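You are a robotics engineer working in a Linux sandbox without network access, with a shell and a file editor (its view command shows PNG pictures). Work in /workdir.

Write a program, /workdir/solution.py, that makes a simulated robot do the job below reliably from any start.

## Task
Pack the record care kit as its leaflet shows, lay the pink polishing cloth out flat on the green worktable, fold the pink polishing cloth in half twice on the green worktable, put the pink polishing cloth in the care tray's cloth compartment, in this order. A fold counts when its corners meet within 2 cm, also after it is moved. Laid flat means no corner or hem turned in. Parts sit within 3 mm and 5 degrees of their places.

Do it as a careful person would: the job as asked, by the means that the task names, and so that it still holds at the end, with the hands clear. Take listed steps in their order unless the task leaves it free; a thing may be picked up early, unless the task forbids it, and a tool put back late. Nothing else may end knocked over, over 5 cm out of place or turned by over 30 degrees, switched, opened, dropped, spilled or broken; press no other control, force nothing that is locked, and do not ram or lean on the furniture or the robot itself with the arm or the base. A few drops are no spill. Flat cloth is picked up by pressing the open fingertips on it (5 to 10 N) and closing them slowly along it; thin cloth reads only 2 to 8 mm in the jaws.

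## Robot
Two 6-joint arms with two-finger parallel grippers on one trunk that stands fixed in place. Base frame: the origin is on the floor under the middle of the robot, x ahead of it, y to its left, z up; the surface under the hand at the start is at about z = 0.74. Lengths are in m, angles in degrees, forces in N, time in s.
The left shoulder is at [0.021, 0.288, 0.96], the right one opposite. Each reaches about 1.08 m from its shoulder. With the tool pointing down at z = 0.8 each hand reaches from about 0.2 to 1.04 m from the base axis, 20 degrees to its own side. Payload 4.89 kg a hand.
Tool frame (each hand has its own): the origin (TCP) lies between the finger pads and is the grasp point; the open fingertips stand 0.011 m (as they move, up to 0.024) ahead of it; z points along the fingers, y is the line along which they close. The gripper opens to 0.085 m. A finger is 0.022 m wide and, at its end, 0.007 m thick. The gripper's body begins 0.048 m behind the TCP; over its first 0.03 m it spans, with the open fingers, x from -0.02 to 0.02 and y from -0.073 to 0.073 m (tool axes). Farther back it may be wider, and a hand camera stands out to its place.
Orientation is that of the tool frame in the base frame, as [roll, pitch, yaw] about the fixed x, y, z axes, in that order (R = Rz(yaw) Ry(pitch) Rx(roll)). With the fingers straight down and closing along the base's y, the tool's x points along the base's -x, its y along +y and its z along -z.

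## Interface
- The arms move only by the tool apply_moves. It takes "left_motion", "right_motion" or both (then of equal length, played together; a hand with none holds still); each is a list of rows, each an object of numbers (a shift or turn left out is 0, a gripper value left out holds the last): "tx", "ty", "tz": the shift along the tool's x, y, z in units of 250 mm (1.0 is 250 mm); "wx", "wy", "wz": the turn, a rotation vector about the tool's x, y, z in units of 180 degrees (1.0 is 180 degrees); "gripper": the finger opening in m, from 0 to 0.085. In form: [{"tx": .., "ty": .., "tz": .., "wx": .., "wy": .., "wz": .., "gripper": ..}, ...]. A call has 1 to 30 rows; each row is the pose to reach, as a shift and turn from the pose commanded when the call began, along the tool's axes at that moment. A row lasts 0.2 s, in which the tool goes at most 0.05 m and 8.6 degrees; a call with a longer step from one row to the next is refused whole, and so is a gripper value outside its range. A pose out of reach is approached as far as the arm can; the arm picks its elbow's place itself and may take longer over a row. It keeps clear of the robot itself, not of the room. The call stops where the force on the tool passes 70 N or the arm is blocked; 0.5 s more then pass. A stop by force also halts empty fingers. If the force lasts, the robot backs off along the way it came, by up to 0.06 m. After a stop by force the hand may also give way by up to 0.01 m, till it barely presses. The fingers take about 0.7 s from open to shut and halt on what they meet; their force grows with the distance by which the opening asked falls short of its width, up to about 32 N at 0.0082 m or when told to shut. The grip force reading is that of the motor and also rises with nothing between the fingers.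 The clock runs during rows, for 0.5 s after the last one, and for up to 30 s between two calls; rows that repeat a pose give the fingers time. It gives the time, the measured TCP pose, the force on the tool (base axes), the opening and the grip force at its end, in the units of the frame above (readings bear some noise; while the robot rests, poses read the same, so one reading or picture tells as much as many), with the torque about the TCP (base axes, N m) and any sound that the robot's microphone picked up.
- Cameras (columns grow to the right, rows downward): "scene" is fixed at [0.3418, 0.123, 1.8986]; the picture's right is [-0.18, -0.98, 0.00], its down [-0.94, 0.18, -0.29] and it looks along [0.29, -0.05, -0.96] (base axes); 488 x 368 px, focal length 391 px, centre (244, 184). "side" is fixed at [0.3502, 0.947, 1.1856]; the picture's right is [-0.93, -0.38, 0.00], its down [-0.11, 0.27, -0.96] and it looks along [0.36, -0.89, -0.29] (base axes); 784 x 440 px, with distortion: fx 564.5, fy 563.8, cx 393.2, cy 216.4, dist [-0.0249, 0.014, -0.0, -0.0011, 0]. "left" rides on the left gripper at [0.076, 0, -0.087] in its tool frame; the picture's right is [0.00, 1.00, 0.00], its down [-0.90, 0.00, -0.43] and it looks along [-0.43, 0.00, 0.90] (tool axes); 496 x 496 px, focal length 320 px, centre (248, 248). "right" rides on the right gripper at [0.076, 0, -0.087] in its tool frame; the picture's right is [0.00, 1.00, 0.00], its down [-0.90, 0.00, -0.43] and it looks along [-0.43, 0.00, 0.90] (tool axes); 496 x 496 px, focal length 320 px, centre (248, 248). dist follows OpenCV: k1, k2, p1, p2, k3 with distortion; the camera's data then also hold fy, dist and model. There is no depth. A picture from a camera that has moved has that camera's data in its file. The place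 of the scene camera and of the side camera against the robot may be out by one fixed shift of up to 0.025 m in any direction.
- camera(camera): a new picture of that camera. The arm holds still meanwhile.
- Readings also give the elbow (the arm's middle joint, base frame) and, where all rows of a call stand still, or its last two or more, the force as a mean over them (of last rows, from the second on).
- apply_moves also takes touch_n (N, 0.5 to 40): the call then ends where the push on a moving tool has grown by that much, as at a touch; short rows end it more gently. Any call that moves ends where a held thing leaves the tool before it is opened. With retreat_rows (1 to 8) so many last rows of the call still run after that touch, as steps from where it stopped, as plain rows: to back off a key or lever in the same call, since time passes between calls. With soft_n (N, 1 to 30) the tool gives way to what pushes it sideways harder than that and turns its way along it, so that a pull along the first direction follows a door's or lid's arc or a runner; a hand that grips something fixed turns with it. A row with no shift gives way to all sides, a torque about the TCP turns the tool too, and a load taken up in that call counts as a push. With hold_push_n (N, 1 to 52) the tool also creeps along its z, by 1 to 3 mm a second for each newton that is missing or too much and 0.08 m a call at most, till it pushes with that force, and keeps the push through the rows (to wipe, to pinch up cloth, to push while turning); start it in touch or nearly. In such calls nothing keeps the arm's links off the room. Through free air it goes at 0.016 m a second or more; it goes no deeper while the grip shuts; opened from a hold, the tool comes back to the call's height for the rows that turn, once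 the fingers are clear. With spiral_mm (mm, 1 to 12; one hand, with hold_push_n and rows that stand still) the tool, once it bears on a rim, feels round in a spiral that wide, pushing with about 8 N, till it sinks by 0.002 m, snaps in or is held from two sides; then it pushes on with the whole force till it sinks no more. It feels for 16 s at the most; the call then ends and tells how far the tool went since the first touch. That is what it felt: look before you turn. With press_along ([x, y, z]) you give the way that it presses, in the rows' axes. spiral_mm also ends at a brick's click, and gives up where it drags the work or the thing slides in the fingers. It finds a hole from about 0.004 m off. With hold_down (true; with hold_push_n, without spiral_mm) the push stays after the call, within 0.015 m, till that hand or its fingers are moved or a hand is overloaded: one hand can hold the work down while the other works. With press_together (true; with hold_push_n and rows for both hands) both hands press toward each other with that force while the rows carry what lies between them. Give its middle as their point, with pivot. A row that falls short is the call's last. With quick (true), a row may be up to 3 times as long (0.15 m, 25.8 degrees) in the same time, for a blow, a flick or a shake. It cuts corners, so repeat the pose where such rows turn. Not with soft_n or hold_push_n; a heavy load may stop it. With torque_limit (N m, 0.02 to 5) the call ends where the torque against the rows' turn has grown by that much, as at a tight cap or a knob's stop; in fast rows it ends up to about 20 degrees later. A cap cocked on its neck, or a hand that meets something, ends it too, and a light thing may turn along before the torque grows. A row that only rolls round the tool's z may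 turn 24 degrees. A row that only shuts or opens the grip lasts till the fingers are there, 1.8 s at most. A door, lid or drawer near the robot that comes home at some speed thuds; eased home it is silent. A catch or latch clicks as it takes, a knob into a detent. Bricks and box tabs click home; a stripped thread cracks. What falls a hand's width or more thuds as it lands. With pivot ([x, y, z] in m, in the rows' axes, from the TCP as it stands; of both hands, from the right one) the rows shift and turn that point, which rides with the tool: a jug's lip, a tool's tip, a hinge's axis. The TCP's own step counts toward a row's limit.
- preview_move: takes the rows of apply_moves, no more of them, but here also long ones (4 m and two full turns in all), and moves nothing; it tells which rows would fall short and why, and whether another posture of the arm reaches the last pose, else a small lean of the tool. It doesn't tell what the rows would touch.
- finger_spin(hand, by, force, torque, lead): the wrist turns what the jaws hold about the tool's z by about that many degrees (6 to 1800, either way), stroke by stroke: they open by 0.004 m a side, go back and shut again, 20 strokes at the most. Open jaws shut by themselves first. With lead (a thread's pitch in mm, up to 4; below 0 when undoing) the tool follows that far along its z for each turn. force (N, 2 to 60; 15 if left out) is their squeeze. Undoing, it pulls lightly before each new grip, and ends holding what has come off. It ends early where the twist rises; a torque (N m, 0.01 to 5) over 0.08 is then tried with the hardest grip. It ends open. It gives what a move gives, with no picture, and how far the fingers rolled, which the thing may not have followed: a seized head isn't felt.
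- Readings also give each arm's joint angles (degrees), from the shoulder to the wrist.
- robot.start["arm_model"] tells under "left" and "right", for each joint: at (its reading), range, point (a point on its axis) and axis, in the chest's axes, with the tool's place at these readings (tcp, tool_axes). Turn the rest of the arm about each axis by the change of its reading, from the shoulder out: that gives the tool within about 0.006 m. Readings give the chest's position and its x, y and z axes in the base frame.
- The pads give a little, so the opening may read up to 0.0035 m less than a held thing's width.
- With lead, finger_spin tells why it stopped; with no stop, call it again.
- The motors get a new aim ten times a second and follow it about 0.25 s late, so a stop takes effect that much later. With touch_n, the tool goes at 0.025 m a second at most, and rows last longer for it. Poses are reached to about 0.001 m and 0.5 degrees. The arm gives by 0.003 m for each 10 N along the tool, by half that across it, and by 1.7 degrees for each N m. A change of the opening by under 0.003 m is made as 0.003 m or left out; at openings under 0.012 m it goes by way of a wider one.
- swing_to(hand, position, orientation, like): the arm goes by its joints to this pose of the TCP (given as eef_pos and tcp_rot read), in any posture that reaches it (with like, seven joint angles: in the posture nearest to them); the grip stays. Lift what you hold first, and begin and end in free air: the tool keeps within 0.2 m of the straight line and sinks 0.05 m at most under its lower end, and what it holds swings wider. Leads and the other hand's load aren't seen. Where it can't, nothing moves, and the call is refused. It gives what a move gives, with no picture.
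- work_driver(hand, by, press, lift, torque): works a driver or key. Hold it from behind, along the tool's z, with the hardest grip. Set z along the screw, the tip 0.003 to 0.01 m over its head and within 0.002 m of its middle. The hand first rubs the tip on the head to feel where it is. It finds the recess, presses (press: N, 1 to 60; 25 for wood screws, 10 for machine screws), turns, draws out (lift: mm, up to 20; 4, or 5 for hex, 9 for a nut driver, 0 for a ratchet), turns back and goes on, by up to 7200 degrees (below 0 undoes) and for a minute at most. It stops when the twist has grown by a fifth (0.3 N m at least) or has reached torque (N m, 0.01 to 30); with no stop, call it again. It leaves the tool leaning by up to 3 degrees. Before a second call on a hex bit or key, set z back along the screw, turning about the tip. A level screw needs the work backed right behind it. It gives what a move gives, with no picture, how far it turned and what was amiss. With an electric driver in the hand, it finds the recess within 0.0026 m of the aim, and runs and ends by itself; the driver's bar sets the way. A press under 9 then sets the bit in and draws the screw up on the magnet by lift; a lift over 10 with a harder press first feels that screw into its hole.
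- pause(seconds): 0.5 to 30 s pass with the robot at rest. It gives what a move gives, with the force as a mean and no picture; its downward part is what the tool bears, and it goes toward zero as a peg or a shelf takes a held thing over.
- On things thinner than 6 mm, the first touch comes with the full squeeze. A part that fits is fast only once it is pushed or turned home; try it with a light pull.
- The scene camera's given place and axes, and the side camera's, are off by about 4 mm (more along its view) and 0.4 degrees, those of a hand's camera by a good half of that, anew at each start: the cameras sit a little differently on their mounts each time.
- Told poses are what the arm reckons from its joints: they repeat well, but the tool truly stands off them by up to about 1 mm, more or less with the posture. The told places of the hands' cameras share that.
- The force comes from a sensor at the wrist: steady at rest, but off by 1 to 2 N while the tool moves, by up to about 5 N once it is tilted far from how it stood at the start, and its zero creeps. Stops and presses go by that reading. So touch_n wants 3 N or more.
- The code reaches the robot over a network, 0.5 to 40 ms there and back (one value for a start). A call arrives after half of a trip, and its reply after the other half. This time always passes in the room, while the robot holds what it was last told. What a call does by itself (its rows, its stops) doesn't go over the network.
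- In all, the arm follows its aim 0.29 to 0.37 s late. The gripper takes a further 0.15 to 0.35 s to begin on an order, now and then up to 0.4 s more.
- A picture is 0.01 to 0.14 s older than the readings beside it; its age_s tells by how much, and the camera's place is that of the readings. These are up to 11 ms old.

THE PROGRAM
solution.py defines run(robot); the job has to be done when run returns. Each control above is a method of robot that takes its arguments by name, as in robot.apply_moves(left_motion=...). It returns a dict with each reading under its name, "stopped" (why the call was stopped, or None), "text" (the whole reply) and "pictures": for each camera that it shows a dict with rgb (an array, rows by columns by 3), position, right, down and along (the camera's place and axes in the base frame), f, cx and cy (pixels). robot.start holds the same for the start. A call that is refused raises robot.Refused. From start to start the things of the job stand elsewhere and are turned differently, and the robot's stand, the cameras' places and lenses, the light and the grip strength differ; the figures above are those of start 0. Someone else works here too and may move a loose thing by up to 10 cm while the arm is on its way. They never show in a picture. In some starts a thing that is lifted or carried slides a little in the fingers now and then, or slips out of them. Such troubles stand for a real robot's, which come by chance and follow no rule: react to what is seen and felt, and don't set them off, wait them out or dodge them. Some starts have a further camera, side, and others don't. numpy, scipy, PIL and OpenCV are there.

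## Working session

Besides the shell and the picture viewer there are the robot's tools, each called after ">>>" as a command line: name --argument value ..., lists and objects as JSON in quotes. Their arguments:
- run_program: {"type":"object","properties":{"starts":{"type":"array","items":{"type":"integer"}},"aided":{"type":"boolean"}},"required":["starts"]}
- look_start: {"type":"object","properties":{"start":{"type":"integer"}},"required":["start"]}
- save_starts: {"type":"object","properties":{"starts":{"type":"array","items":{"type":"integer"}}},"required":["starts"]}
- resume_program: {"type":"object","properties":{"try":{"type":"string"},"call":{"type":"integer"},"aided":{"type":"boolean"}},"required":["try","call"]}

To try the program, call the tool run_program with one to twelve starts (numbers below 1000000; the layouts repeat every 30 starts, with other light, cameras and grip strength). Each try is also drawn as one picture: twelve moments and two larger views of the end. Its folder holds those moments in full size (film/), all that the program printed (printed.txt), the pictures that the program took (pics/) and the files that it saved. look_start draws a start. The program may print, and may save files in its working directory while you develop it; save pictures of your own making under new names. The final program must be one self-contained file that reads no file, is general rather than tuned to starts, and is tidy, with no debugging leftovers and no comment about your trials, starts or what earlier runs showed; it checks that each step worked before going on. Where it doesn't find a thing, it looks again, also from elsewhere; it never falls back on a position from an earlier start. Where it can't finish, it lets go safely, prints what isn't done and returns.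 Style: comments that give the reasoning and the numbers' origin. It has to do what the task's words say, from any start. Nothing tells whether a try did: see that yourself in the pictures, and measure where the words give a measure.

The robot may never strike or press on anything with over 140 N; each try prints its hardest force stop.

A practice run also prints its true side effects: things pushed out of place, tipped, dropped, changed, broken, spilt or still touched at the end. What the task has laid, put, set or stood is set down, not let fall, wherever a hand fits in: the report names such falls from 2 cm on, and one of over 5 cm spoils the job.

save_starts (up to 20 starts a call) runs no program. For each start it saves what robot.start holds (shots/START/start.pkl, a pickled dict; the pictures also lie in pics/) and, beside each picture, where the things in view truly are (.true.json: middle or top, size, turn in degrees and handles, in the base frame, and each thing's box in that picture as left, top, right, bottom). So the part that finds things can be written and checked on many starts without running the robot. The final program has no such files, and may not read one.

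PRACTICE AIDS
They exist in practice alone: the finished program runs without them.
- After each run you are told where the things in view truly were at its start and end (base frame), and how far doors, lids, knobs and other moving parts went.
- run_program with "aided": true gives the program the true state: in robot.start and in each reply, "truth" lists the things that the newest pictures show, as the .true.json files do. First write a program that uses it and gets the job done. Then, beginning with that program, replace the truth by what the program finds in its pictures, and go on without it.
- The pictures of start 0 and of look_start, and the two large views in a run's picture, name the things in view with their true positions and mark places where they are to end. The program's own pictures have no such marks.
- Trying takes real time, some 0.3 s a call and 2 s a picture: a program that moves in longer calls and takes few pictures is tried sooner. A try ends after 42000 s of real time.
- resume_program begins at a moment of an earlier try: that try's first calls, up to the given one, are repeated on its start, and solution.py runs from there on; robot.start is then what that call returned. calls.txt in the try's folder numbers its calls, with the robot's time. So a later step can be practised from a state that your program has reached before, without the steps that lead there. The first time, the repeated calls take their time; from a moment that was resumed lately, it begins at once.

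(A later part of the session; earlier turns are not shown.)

```bash
cd /workdir && wc -l src/* && cat src/60_outline* src/62_hands*
```

```text
    94 src/00_head.py
   147 src/10_arms.py
    55 src/18_colour.py
   157 src/20_view.py
    36 src/25_kit.py
   124 src/30_shape.py
    30 src/32_parts.py
    32 src/40_fit.py
    94 src/42_tray.py
   185 src/44_search.py
   163 src/50_bench.py
   358 src/55_pack.py
   112 src/60_outline.py
   209 src/62_hands.py
   164 src/64_flatten.py
   148 src/66_fold.py
  2108 total
# ------------------------------------------------------------------------------------------------
# Seeing the cloth
# ------------------------------------------------------------------------------------------------

# A pointed place of the outline: where its flanks meet, its bisector (pointing off the cloth), its angle,
# the chance that it is one of the cloth's four own corners, and how far round the outline it lies.
Corner = collections.namedtuple("Corner", "tip out angle chance run")


def left_of(vector):
    return np.stack([-vector[..., 1], vector[..., 0]], -1)


def pink_in(view):
    red, green, blue = np.moveaxis(view.smooth + 10, -1, 0)
    return (red > 1.3 * green) & (blue > 0.95 * green) & (red > 1.15 * blue) & (view.clear > 0)


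class Outline:
    """The outline of the pink cloth in a view, as points 1 mm apart, anticlockwise on a level plane.

    The cloth is plain, and neither hems nor layers show on it, so all is read from this outline.
    """

    def __init__(self, view, pixels, z):
        self.view, self.z = view, z
        points = view.on_plane(pixels, z)[:, :2]
        self.area = cv2.contourArea(points.astype(np.float32), oriented=True)
        order = slice(None, None, 1 if self.area > 0 else -1)
        points, self.area = points[order], abs(self.area)
        real = view.sample(cv2.erode(view.clear, np.ones((7, 7)), borderValue=0), pixels[order]) > 0.99
        points = ndimage.gaussian_filter1d(points, 1.0, axis=0, mode="wrap")
        run = np.concatenate([[0], np.cumsum(dist(points[1:], points[:-1]))])
        marks = np.arange(0, run[-1], 0.001)
        self.points = np.column_stack([np.interp(marks, run, values) for values in points.T])
        self.real = np.interp(marks, run, real) > 0.99      # false along the fingers and the picture's border
        self.middle = (self.points.min(0) + self.points.max(0)) / 2

    @classmethod
    def find(cls, view, z=TABLE_Z + 0.002):
        """The largest pink patch in the view, or None. The kit's red and purple parts are far smaller."""
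        pink = ndimage.binary_opening(ndimage.binary_fill_holes(pink_in(view)), iterations=1)
        borders, _ = cv2.findContours(pink.astype(np.uint8), cv2.RETR_EXTERNAL, cv2.CHAIN_APPROX_NONE)
        outlines = [cls(view, border[:, 0].astype(float), z) for border in borders if len(border) > 100]
        return max((outline for outline in outlines if outline.area > 0.003), key=lambda o: o.area, default=None)

    def flank(self, index, way):
        """The 30 mm that leave that point: their middle, their direction, and two signs of a fold there.

        A hem lies flat. A fold is round, so its rim has another sheen than the rest and shades the table.
        """
        points = self.points.take(index + way * np.arange(5, 30), 0, mode="wrap")
        middle = points.mean(0)
        direction = np.linalg.svd(points - middle, full_matrices=False)[2][0]
        direction *= np.sign(direction @ (points[-1] - points[0]))

        def colour(first, last):
            strip = points[3:, None] + way * left_of(direction) * np.arange(first, last + 1)[:, None] / 1000
            pixels = self.view.project(np.insert(strip, 2, self.z, axis=2))
            return np.log(self.view.sample(self.view.smooth, pixels) + 10).mean(1)

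        sheen = abs(np.median((colour(3, 5) - colour(10, 16)) @ [1, -1, 0]))
        return middle, direction, sheen, np.median((colour(-22, -14) - colour(-6, -3)).mean(1))

    def corners(self):
        """The pointed places of the outline."""
        back, ahead = (unit(np.roll(self.points, shift, 0) - self.points) for shift in (18, -18))
        bend = np.degrees(np.arctan2((left_of(-back) * ahead).sum(1), (-back * ahead).sum(1)))
        seen = ndimage.minimum_filter1d(self.real, 41, mode="wrap")
        found = []
        for index in np.flatnonzero((bend == ndimage.maximum_filter1d(bend, 31, mode="wrap")) & (bend > 35) & seen):
            (p, q), (a, b), sheens, shades = zip(self.flank(index, -1), self.flank(index, 1))
            angle, out = angle_between(a, b), -unit(a + b)
            near = self.points.take(index + np.arange(-10, 11), 0, mode="wrap")
            tip = near[(near @ out).argmax()]
            if 30 < angle < 150:
                crossing = p + a * ((q - p) @ left_of(b)) / (a @ left_of(b))
                tip = crossing if dist(crossing, tip) < 0.005 else tip
            # Where a fold ends in a hem the angle is 90 degrees or more, so the sharper, the likelier a corner.
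            # The weights are a logistic fit to some 700 labelled points.
            odds = np.exp(1.65 - 0.037 * max(angle, 60) - 0.79 * np.log(max(sheens) + 0.01) - 4.7 * max(max(shades), 0))
            found.append(Corner(tip, out, angle, odds / (1 + odds), index / 1000))
        return found

    def between(self, a, b):
        """The shorter way along the outline from one corner to another."""
        return abs(wrap(a.run - b.run, len(self.points) / 1000))

    def quad(self):
        """The four outermost points, anticlockwise, for a cloth that lies as a rectangle."""
        box = cv2.boxPoints(cv2.minAreaRect((1000 * self.points).astype(np.float32)))
        outward = toward(bearing(box[1] - box[0]) + 45 + 90 * np.arange(4)).T
        tips = self.points[(self.points @ outward.T).argmax(0)]
        return tips + 0.0015 * outward       # blur rounds off that much

    def axis(self, near):
        """The direction of that pair of its sides which runs nearest to the given one."""
        sides = np.roll(self.quad(), -1, 0) - self.quad()
        ways = unit([sides[0] - sides[2], sides[1] - sides[3], sides[2] - sides[0], sides[3] - sides[1]])
        return ways[(ways @ near).argmax()]

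    def edge(self, out):
        """The middle of the side that faces that way: its outermost point within a finger's width."""
        quad = self.quad()
        middle = quad[np.argsort(quad @ out)[2:]].mean(0)
        offsets = self.points - middle
        return middle + out * (offsets[abs(offsets @ left_of(out)) < 0.011] @ out).max()

    def span(self, way):
        return np.ptp(self.points @ way)


# ------------------------------------------------------------------------------------------------
# Handling cloth
# ------------------------------------------------------------------------------------------------

CLOTH_SIDE = 0.255
AHEAD, LEFT = np.eye(2)
SIDES = {"left": LEFT, "right": -LEFT}
ASIDE = {"left": tool([0.42, 0.62, 1.02]), "right": tool([0.45, -0.30, 1.02])}
FULL_STRETCH = 0.98                 # beyond this the elbow is so straight that moves fall short

# A way to take the cloth: the tool's pose with its fingertips on the ground, and the opening it starts from.
Pinch = collections.namedtuple("Pinch", "frame opening")


def level(vector, z=0.0):
    return np.array([*vector[:2], z])


def tip_of(frame):
    return apply(frame, [0, 0, fingertip(0.0)])


def with_tip(point, yaw=0.0, lean=(0.0, 0.0)):
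    """Like tool(), but with the shut fingertips at the point."""
    frame = tool(np.zeros(3), yaw, lean)
    return shifted(frame, point - tip_of(frame))


def pinch_at(point, yaw, opening, lean, ground):
    rotation = tool(np.zeros(3), yaw, lean)[:3, :3]
    rise = abs(rotation[2, :2]) @ [0.011, opening / 2 + 0.007]
    return Pinch(pose(level(point, ground + rise) - rotation[:, 2] * fingertip(opening), rotation), opening)


class ClothHands:
    """Looks at the cloth, takes it, lays it and lets it go."""

    def __init__(self, bench):
        self.bench, self.arms = bench, bench.arms
        self.plan = Plan((0.15, -0.30), (1.15, 0.80), 0.005)
        self.bare = None            # the cells of the plan where nothing but the cloth lies on the table
        self.far_x = None           # where the shelf begins
        self.spot = None            # the middle of the place where the cloth is laid out
        self.place = None           # where it was last seen or laid

    def rise(self):
        low = {hand: at_height(frame, SAFE_Z) for hand, frame in self.arms.aim.items() if frame[2, 3] < SAFE_Z - 0.005}
        if low:
            self.arms.move(**low)

    def aside(self, hand):
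        """Out of the other hand's way and view."""
        if dist(self.arms.aim[hand][:3, 3], ASIDE[hand][:3, 3]) > 0.01:
            self.arms.travel(**{hand: ASIDE[hand]})

    def view_of(self, point, height, stances=(("right", 0), ("right", -115), ("left", 0), ("left", 90))):
        """A view from above by the first hand and yaw that reach; the right camera is the calibrated one."""
        for hand, yaw in stances:
            frame = overlook(point, height, yaw)
            if self.arms.stretch(hand, frame) < FULL_STRETCH:
                break
        self.rise()
        self.aside(OTHER[hand])
        self.arms.travel(grip={hand: WIDE_OPEN}, **{hand: frame})
        return self.bench.look(hand)

    def survey(self):
        """Map the bare table left of the tray, and choose a spot with room that both hands reach."""
        bare = np.zeros(self.plan.shape, bool)
        for point in ((0.55, 0.10), (0.70, 0.25), (0.66, 0.46)):
            view = self.view_of(point, 0.46, [("left", 90)])
            image, seen = self.plan.straighten(view, np.maximum(view.odds("table"), pink_in(view)), TABLE_Z)
            bare |= seen & (image > 0.5)
            cloth = Outline.find(view)
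            self.place = cloth.middle if cloth else self.place
        self.bare = ndimage.binary_opening(ndimage.binary_fill_holes(ndimage.binary_closing(bare, iterations=2)),
                                           iterations=3)
        if not self.bare.any():
            raise GiveUp("no bare table was found for the cloth")
        # The shelf overhangs the table's far edge by 50 mm.
        self.far_x = self.plan.points[self.bare][:, 0].max() - 0.06
        free = self.bare & (self.plan.points[..., 0] < self.far_x - 0.03)
        for part, frame in self.bench.places().items():
            # A hand's camera sticks out by 0.1 m, low enough to meet a bottle.
            free &= dist(self.plan.points, part.middle(frame)[:2]) > part.radius + 0.07 * (part.height > 0.05)
        room = ndimage.distance_transform_cdt(np.pad(free, 1))[1:-1, 1:-1] * self.plan.cell
        # 50 mm all round the flat cloth is enough. Of such places the one toward the right arm is taken.
        merit = 10 * np.minimum(room, CLOTH_SIDE / 2 + 0.05) - dist(self.plan.points, [0.58, 0.0])
        self.spot = self.plan.place(np.unravel_index(merit.argmax(), merit.shape))

    def see(self, heights=(0.40, 0.44, 0.48), z=TABLE_Z + 0.002):
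        """The cloth's whole outline. If it isn't where it was, the table is searched."""
        aims = [self.spot + shift for shift in ([0, 0], [0.15, 0.2], [-0.1, 0.2], [0, -0.3], [0, -0.6])]
        for aim in aims if self.place is None else [self.place] + aims:
            for height in heights:
                aim = np.array([np.clip(aim[0], 0.42, min(self.far_x - 0.12, 0.86)), aim[1]])
                cloth = Outline.find(self.view_of(aim, height), z)
                if cloth is None:
                    break
                aim = self.place = cloth.middle
                if cloth.real.all():
                    break
            if cloth is not None:
                return cloth
        raise GiveUp("the cloth was not found")

    def ground_at(self, point):
        """The height of what lies under the cloth there."""
        if outside(TRAY_SIZE, apply(inverse(self.bench.tray), level(point))) < 0:
            return POCKET_FLOOR
        return TABLE_Z if self.plan.read(self.bare, point) > 0.5 else BOARD_Z

    def is_clear(self, hand, frame, opening):
        """Whether the arm reaches this pose, and the hand there is clear of the shelf, the tray and the parts."""
        points = apply(frame, hand_points(opening)) + 0.005 * UP
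        return (self.arms.stretch(hand, frame) < FULL_STRETCH and dist(frame[:2, 3], self.arms.axis[hand]) > 0.29
                and points[:, 0].max() < self.far_x and self.bench.clearance(points) > 0.003)

    def pinches(self, hand, yaw, ways, roll=(0.0, 0.0), ground=TABLE_Z):
        """A pinch for each (point, opening), leaning along the pads if reach or room ask for it; or None."""
        for lean in (0, 8, -8, 16, -16, 24, -24):
            pinches = [pinch_at(point, yaw, opening, roll + lean * toward(yaw), ground) for point, opening in ways]
            if all(self.is_clear(hand, *pinch) for pinch in pinches):
                return pinches
        return None

    def reaching(self, hand, point, yaw, lean=(0.0, 0.0)):
        """The pose with the fingertips at the point, leaning toward the arm's shoulder as far as its reach needs."""
        for angle in range(0, 42, 2):
            frame = with_tip(point, yaw, lean + angle * unit(self.arms.axis[hand] - point[:2]))
            if self.arms.stretch(hand, frame) < FULL_STRETCH - 0.01:
                break
        return frame

    def yaws_for(self, hand, point, yaw, goal, turn):
        """Those of the jaws' two like yaws from which the wrist can go on to the goal, turning that much."""
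        slack, slack_later = self.arms.slack_yaw(hand, point), self.arms.slack_yaw(hand, goal)
        options = slack + wrap(yaw + np.array([0, 180]) - slack)
        return [option for option in options
                if max(abs(option - slack), abs(option + turn - slack_later)) < WRIST_RANGE - 10]

    def tip(self, hand):
        return tip_of(self.arms.aim[hand])

    def yaw(self, hand):
        return self.arms.split(hand, self.arms.aim[hand])[1]

    def holds(self, *hands):
        """Empty jaws shut to 0.4 mm or less; cloth keeps them 0.7 mm apart or more."""
        return all(0.0006 < self.arms.gap(hand) < 0.012 for hand in hands)

    def pinch(self, pinches, force):
        """Set the open fingertips down, press, and close them in steps."""
        def above(height):
            return {hand: shifted(pinch.frame, height * UP) for hand, pinch in pinches.items()}

        if not (self.arms.move(grip={hand: pinch.opening for hand, pinch in pinches.items()}, settle=2, **above(0.03))
                and self.arms.play({hand: [above(height)[hand] for height in (0.015, 0.005, 0.002, 0.002)]
                                    for hand in pinches})):
            return
        # Cloth that slides from under a finger ends the call, so it is taken up again where it stopped.
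        for _ in range(3):
            steps = {hand: [None] * 3 + [gap * (gap > 0.012) for gap in np.linspace(self.arms.gap(hand), 0, 6)[1:]]
                     for hand in pinches}
            self.arms.play({hand: [self.arms.aim[hand]] * 8 for hand in pinches}, steps, hold_push_n=force)
            if not self.arms.reply["stopped"]:
                break
        # Friction on the table may stall the fingers; they finish as the hand comes off it.
        self.arms.move(settle=1, **{hand: shifted(self.arms.aim[hand], 0.010 * UP) for hand in pinches})

    def take(self, force=7.0, **choices):
        """Each hand tries its list of pinches till it has cloth; tell whether all then have."""
        if not all(choices.values()):
            return False
        first = {hand: pinches[0] for hand, pinches in choices.items()}
        self.rise()
        if len(first) == 1:
            self.aside(OTHER[next(iter(first))])
        else:
            # A hand that is over the cloth makes way first, so that the two come in from their own sides.
            self.arms.travel(**{hand: shifted(first[hand].frame, level(0.08 * SIDES[hand], 0.16)) for hand in HANDS})
        if not self.arms.travel(grip={hand: pinch.opening for hand, pinch in first.items()},
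                                **{hand: shifted(pinch.frame, 0.13 * UP) for hand, pinch in first.items()}):
            return False
        for pinches in zip(*choices.values()):
            self.pinch({hand: pinch for hand, pinch in zip(choices, pinches) if not self.holds(hand)}, force)
            if self.holds(*choices):
                return True
        return False

    def drape(self, hands, way, length, drag, lean=0.0, ground=TABLE_Z, low=0.006):
        """Lower what hangs from the hands while they move that way, so that it lies out behind them."""
        tracks = {}
        for hand in hands:
            start, yaw = self.tip(hand)[:2], self.yaw(hand)
            marks = [(share, (length + 0.6 * drag) * share) for share in np.linspace(0.1, 1, 10)] + [(1, length + drag)]
            tracks[hand] = [self.reaching(hand, level(start + way * run, ground + low + (length - low) * (1 - share) ** 1.15),
                                          yaw, lean * share * way) for share, run in marks]
        return self.arms.move(step=0.03, **tracks) and self.holds(*hands)

    def let_go(self, *hands):
        """Open close over the ground, and draw the fingers out along their length."""
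        heights = {hand: self.tip(hand)[2] - self.ground_at(self.tip(hand)[:2]) for hand in hands if self.holds(hand)}
        high = {hand: shifted(self.arms.aim[hand], (0.012 - height) * UP) for hand, height in heights.items() if height > 0.025}
        if high:
            self.arms.move(options={"touch_n": 6}, **high)
        self.arms.set_grip(**{hand: max(self.arms.gap(hand), 0.022) for hand in hands})
        self.arms.move(step=0.025, **{hand: backed_off(self.arms.aim[hand], 0.05) for hand in hands})
```

```bash
cd /workdir && cat src/64_flatten* src/66_fold*
```

```text
# ------------------------------------------------------------------------------------------------
# Laying the cloth flat
# ------------------------------------------------------------------------------------------------

# A corner pinch's distance behind the tip, and its opening. Astride the corner, the fingers stand on the
# table and buckle up all that lies between them. On top of it, they gather the upper layer alone.
ASTRIDE, ON_TOP = (0.016, 0.066), (0.028, 0.042)
HANG_Z = TABLE_Z + 0.34             # from here the cloth hangs free, whichever points are held
FLATTEN_ROUNDS = 24


def lies_flat(cloth):
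    """Whether the outline is the full square. A corner turned in by 10 mm shortens two sides by 3 %."""
    quad = cloth.quad()
    sides = dist(quad, np.roll(quad, -1, 0))
    return sides.min() > 0.968 * CLOTH_SIDE and cloth.area > 0.96 * CLOTH_SIDE ** 2


class Flattener(ClothHands):
    """Opens the cloth by hanging it from two corners and dragging it down onto the table."""

    def __init__(self, bench):
        super().__init__(bench)
        self.tried = []             # places where the hands have just been; other corners go before these
        self.stuck = False          # whether the last spreading opened the cloth no further

    @property
    def landing(self):
        """Where a corner is drawn to: the spot's corner nearest to the right arm."""
        return self.spot - [0.10, 0.11]

    def worth(self, corner):
        return corner.chance * 0.4 ** sum(dist(corner.tip, point) < 0.04 for point in self.tried)

    def facing(self, corner):
        return unit(self.landing - corner.tip) @ corner.out

    def pairs(self, cloth, corners):
        """Pairs of corners with their worth as the two ends of a hem, best first."""
        rated = []
        for a, b in itertools.combinations(corners, 2):
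            apart = dist(a.tip, b.tip) / CLOTH_SIDE
            # A hem in sight is no longer than the cloth's side; hung by a diagonal, the cloth stays doubled.
            fit = 0.04 if apart > 1.06 else apart ** 1.5 * (1.0 if cloth.between(a, b) < 1.07 * CLOTH_SIDE else 0.15)
            if apart > 0.35:
                rated.append((self.worth(a) * self.worth(b) * fit, a, b))
        return sorted(rated, key=lambda entry: -entry[0])

    def pinches_for(self, hand, corner, yaw):
        ways = (ON_TOP, ASTRIDE) if self.stuck and corner.angle > 75 else (ASTRIDE, ON_TOP)
        fingers = [corner.tip - 0.016 * corner.out + side * left_of(corner.out) for side in (-0.035, 0.035)]
        return self.pinches(hand, yaw, [(corner.tip - depth * corner.out, opening) for depth, opening in ways],
                            ground=max(map(self.ground_at, fingers)))

    def hanging(self, way, apart, yaws, z):
        """Both hands' poses over the end of the spot from which the cloth is laid that way."""
        middle = self.spot - way * (CLOTH_SIDE / 2 + 0.03)
        return {hand: self.reaching(hand, level(middle + SIDES[hand] * apart / 2, z), yaws[hand]) for hand in HANDS}

    def plan_spread(self, cloth, **corners):
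        """The pinches, final yaws and way of laying for two corners, or None if the arms can't take them."""
        across = corners["left"].tip - corners["right"].tip
        apart, heading = np.linalg.norm(across), bearing(across)
        # The wrists meet unless the hands are side by side, or far apart with the left one ahead.
        if apart < np.interp(heading, (-5, 20, 45, 120), (0.235, 0.20, 0.14, 0.14), 1, 1):
            return None
        # The cloth stays on the side of the hem where it lies now, so that its corners aren't turned over.
        way = AHEAD * np.sign((cloth.points.mean(0) - corners["right"].tip) @ left_of(across))
        pinches, yaws = {}, {}
        for hand, side in SIDES.items():
            corner = corners[hand]
            turn = 90 - heading + wrap(bearing(way + side) - bearing(corner.out) - 90 + heading)
            for yaw in self.yaws_for(hand, corner.tip, bearing(-corner.out), self.spot + CLOTH_SIDE / 2 * side, turn):
                camera_between = toward(yaw) @ unit(across) * side[1] > 0.3
                if not pinches.get(hand) and (apart > 0.21 or not camera_between):
                    pinches[hand], yaws[hand] = self.pinches_for(hand, corner, yaw), yaw + turn
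            if not pinches.get(hand) or self.ground_at(corner.tip) > TABLE_Z:
                return None
        return pinches, yaws, way

    def spread(self, pinches, yaws, way):
        """Lift two corners, draw them apart till the cloth is taut, and lay it down behind them."""
        def apart():
            return dist(*map(self.tip, HANDS))

        taut_z = TABLE_Z + CLOTH_SIDE + 0.03
        if not self.take(**pinches):
            self.tried += [self.tip(hand)[:2] for hand in HANDS if not self.holds(hand)]
        elif (self.arms.move(**{hand: shifted(self.arms.aim[hand], 0.12 * UP) for hand in HANDS})
              and self.arms.move(**self.hanging(way, apart() - 0.01, yaws, HANG_Z))):
            self.arms.move(step=0.005, options={"touch_n": 3}, **self.hanging(way, 1.45 * CLOTH_SIDE, yaws, HANG_Z))
            if (self.holds(*HANDS) and self.arms.move(**self.hanging(way, apart() - 0.005, yaws, taut_z))
                    and self.drape(HANDS, way, CLOTH_SIDE - 0.01, 0.035)):
                self.place, self.tried = self.spot, [self.tip(hand)[:2] for hand in HANDS]
        # If one hand has lost its corner on the way, the other lays the cloth out alone.
        holding = [hand for hand in HANDS if self.holds(hand)]
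        if len(holding) == 1 and self.tip(holding[0])[2] > TABLE_Z + 0.05:
            self.let_go(OTHER[holding[0]])
            self.arms.move(**{OTHER[holding[0]]: at_height(self.arms.aim[OTHER[holding[0]]], SAFE_Z + 0.1)})
            self.aside(OTHER[holding[0]])
            self.draw(holding[0], self.yaw(holding[0]), hang=True)
        else:
            self.let_go(*HANDS)

    def draw(self, hand, yaw, hang):
        """Bring the held corner to the landing with the rest trailing behind, low or after hanging it free."""
        start = self.spot + [0.12, 0.11 if hand == "left" else -0.02] if hang else self.tip(hand)[:2]
        way = unit(self.landing - start)
        path = [shifted(self.arms.aim[hand], 0.06 * UP), self.reaching(hand, level(start, HANG_Z), yaw)] if hang else []
        path += [self.reaching(hand, level(self.landing - back * way, TABLE_Z + z), yaw)
                 for back, z in ((0.03, 0.02), (0.0, 0.006))]
        if self.arms.move(step=0.035, **{hand: path}):
            self.place, self.tried = self.landing - 0.13 * way, [self.landing] if hang else []
        else:
            self.tried.append(start)
        self.let_go(hand)

    def pull(self, corner):
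        """Draw one corner to where the right hand has room for it; tell whether a hand could get at it.

        Dragged outward over the table, the cloth unrolls. A corner that faces elsewhere would be dragged
        over the heap, so then the cloth is hung up and laid down afresh.
        """
        away = self.landing - corner.tip
        hang = np.linalg.norm(away) < 0.08 or self.facing(corner) < -0.45 or self.ground_at(corner.tip) > TABLE_Z
        turn = wrap(bearing(-AHEAD - LEFT if hang else away) - bearing(corner.out))
        for hand in HANDS:
            for yaw in self.yaws_for(hand, corner.tip, bearing(-corner.out), self.landing, turn):
                pinches = self.pinches_for(hand, corner, yaw)
                if not pinches:
                    continue
                if self.take(**{hand: pinches}):
                    self.draw(hand, yaw + turn, hang)
                else:
                    self.tried.append(corner.tip)
                    self.let_go(hand)
                return True
        return False

    def lay_flat(self):
        """Work at the cloth till it lies flat, and return its outline."""
        area, pulled = 0.0, False
        for _ in range(FLATTEN_ROUNDS):
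            cloth = self.see()
            if lies_flat(cloth) and dist(cloth.middle, self.spot) < 0.05:
                return cloth
            self.stuck, area = not self.stuck and cloth.area < 1.1 * area, cloth.area
            corners = sorted(cloth.corners(), key=self.worth, reverse=True)
            pairs = self.pairs(cloth, corners)
            # After a pull any fair pair will do; before, the best one is worth fetching.
            plans = (self.plan_spread(cloth, left=left, right=right) for worth, a, b in pairs
                     if worth >= (0.15 if pulled else 0.6) * pairs[0][0] for left, right in ((a, b), (b, a)))
            plan = next(filter(None, plans), None)
            if plan:
                self.spread(*plan)
            else:
                nearer = [max(pairs[0][1:], key=self.facing)] if pairs and not pulled else []
                blunt = [Corner(cloth.edge(out), out, 180, 0.0, 0.0) for out in (-AHEAD, LEFT, -LEFT, AHEAD)]
                if not any(map(self.pull, nearer + corners + blunt)):
                    break
            pulled = not plan
        raise GiveUp("the cloth could not be laid flat")


# ------------------------------------------------------------------------------------------------
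# Folding and stowing the cloth
# ------------------------------------------------------------------------------------------------

FOLD_OPENINGS = (0.036, 0.048, 0.060)
FOLD_TRIES = 5


def lies_folded(cloth, long_side):
    """Whether the outline is that of a neat fold, half the cloth's side wide and that long.

    Layers that miss each other by some length add half of it across the fold and all of it along.
    """
    spans = np.array([cloth.span(cloth.axis(way)) for way in (AHEAD, LEFT)])
    excess = np.sort(spans) - [CLOTH_SIDE / 2, long_side]
    return excess.min() > -0.02 and excess.max() < 0.010 and cloth.area > 0.85 * spans.prod()


class Folder(Flattener):
    """Folds the flat cloth twice and lays it into the tray."""

    def fold_once(self, cloth):
        """Lift the cloth by the middles of its side hems and lay it down again, doubled.

        Its halves hang alike from there, so their corners meet without being aimed at.
        """
        outs = {hand: cloth.axis(side) for hand, side in SIDES.items()}
        laid = self.take(**{hand: self.pinches(hand, bearing(-out), [(cloth.edge(out) - 0.010 * out, opening)
                                                                    for opening in FOLD_OPENINGS])
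                            for hand, out in outs.items()})
        if laid:
            apart, start = dist(*map(self.tip, HANDS)), self.spot + 0.06 * AHEAD
            raised = {hand: [shifted(self.arms.aim[hand], 0.12 * UP),
                             self.reaching(hand, level(start + side * apart / 2, TABLE_Z + 0.135), bearing(-side))]
                      for hand, side in SIDES.items()}
            laid = self.arms.move(step=0.03, settle=4, **raised) and self.drape(HANDS, -AHEAD, 0.115, 0.045, lean=30)
            self.place = start - 0.10 * AHEAD
        self.tried = [self.tip(hand)[:2] for hand in HANDS]
        self.let_go(*HANDS)
        return laid

    def scoop(self, hand, edge, out, yaw):
        """A pinch across an edge, rolled by 10 degrees so that only the outer finger bears on the table.

        That finger starts 5 mm outside and sweeps up the edges of all layers.
        """
        return self.pinches(hand, yaw, [(edge - 0.018 * out, 0.046)], roll=10 * out)

    def swing_over(self, start, end, turn, shares):
        """Poses on an arc from the pose `start` till the fingertips are at `end`, tipping over by `turn`."""
        shift, poses = end - tip_of(start), []
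        for share in shares:
            frame = pose(np.zeros(3), spin(level(left_of(shift)), turn * share) @ start[:3, :3])
            point = tip_of(start) + shift * (1 - np.cos(np.pi * share)) / 2 + 0.08 * np.sin(np.pi * share) * UP
            poses.append(shifted(frame, point - tip_of(frame)))
        return poses

    def fold_twice(self, cloth, out):
        """Scoop up the end of the doubled cloth that faces that way, and carry it over to the other end."""
        out = cloth.axis(out)
        edge, target = cloth.edge(out), cloth.edge(-out)
        if not self.take(10.0, left=self.scoop("left", edge, out, wrap(bearing(out) + 90, 180))):
            self.let_go("left")
            return False
        start, end = self.arms.aim["left"], level(target + 0.010 * out, TABLE_Z + 0.010)
        turn = next((turn for turn in (45, 30) if self.is_clear("left", *self.swing_over(start, end, turn, [1]), 0.025)), 15)
        arc = self.swing_over(start, end, turn, np.arange(13) / 12)
        carried = self.arms.move(left=arc[1:7], settle=1) and self.holds("left")
        # Halfway over, pink where the end lay means that the lower layer has stayed behind.
        view = self.bench.look("left")
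        patch = [edge - out * back + left_of(out) * aside for back in (0.012, 0.02) for aside in np.arange(-0.05, 0.051, 0.005)]
        pixels = view.project(np.insert(patch, 2, TABLE_Z, axis=1))
        self.stayed = (view.sample(pink_in(view).astype(np.float32), pixels).sum(), view.sees(pixels).sum())
        carried = carried and self.stayed[0] < 3
        if carried:
            carried = self.arms.move(left=arc[7:]) and self.holds("left")
            self.place = (3 * target + edge) / 4
        elif self.holds("left"):
            self.arms.move(left=arc[5::-1])
        self.let_go("left")
        return carried

    def stow(self, cloth, out):
        """Take the folded cloth by its last fold, which faces that way, and lay it into its compartment."""
        out = cloth.axis(out)
        edge, tray = cloth.edge(out), self.bench.tray
        bay = apply(tray, [CLOTH_BAY[0], 0, 0])[:2]
        way = tray[:2, 1] * np.sign(tray[:2, 1] @ -AHEAD)
        turn = wrap(bearing(way) - bearing(out))
        choices = [(hand, yaw) for hand in ("right", "left") if self.is_clear(hand, with_tip(level(bay, SAFE_Z)), 0.0)
                   for yaw in self.yaws_for(hand, edge, wrap(bearing(out) + 90, 180), bay, turn)
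                   if self.scoop(hand, edge, out, yaw)
                   and self.is_clear(hand, with_tip(level(bay + 0.055 * way, POCKET_FLOOR + 0.010), yaw + turn), 0.022)]
        if not choices:
            raise GiveUp("no hand can bring the folded cloth to its compartment")
        hand, yaw = choices[0]
        laid = self.take(10.0, **{hand: self.scoop(hand, edge, out, yaw)})
        if laid:
            # The fold rises on an arc about the open edges, so that these don't slide on one another.
            path = [self.reaching(hand, level(edge - back * out, TABLE_Z + z), yaw)
                    for back, z in ((0.03, 0.06), (0.07, 0.11), (0.10, 0.19))]
            start = bay - way * (CLOTH_BAY[1][1] / 2 - 0.012)
            path += [self.reaching(hand, level(start, z), yaw + turn) for z in (TABLE_Z + 0.19, POCKET_FLOOR + 0.15)]
            laid = (self.arms.move(step=0.03, settle=4, **{hand: path})
                    and self.drape([hand], way, 0.115, 0.018, ground=POCKET_FLOOR, low=0.010))
            self.place = self.tip(hand)[:2] - 0.06 * way
        self.let_go(hand)
        return laid

    def fold(self, cloth):
        """Fold the flat cloth twice; returns its outline and the way its last fold faces, or None."""
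        for _ in range(3):
            self.fold_once(cloth)
            cloth = self.see()
            if not lies_flat(cloth):
                break
        # An end where the lower layer lies back can't be scooped; it then sticks out at the other one.
        for out in (-LEFT, LEFT, -LEFT, LEFT):
            if not lies_folded(cloth, CLOTH_SIDE):
                return None
            self.fold_twice(cloth, out)
            cloth = self.see(z=TABLE_Z + 0.004)
            if lies_folded(cloth, CLOTH_SIDE / 2):
                return cloth, out
        return None

    def put_away(self, cloth, out):
        """Stow the folded cloth, and tell whether it then lies in its compartment, still folded."""
        for _ in range(3):
            self.bench.track_tray([self.view_of(self.bench.tray[:2, 3], 0.36)])
            laid = self.stow(cloth, out)
            cloth = self.see((0.30, 0.40), POCKET_FLOOR + 0.004) if laid else self.see(z=TABLE_Z + 0.004)
            if laid or not lies_folded(cloth, CLOTH_SIDE / 2):
                break
        inside = outside(CLOTH_BAY[1], apply(inverse(self.bench.tray), np.insert(cloth.points, 2, 0, axis=1))
                         - [CLOTH_BAY[0], 0, 0]).max() < 0.002
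        return inside and lies_folded(cloth, CLOTH_SIDE / 2)

    def finish(self):
        """Lay flat, fold and stow; whatever goes amiss on the way, the cloth is laid flat again."""
        self.survey()
        for _ in range(FOLD_TRIES):
            folded = self.fold(self.lay_flat())
            if folded and self.put_away(*folded):
                return
        raise GiveUp("the cloth does not lie neatly folded in its compartment")
```

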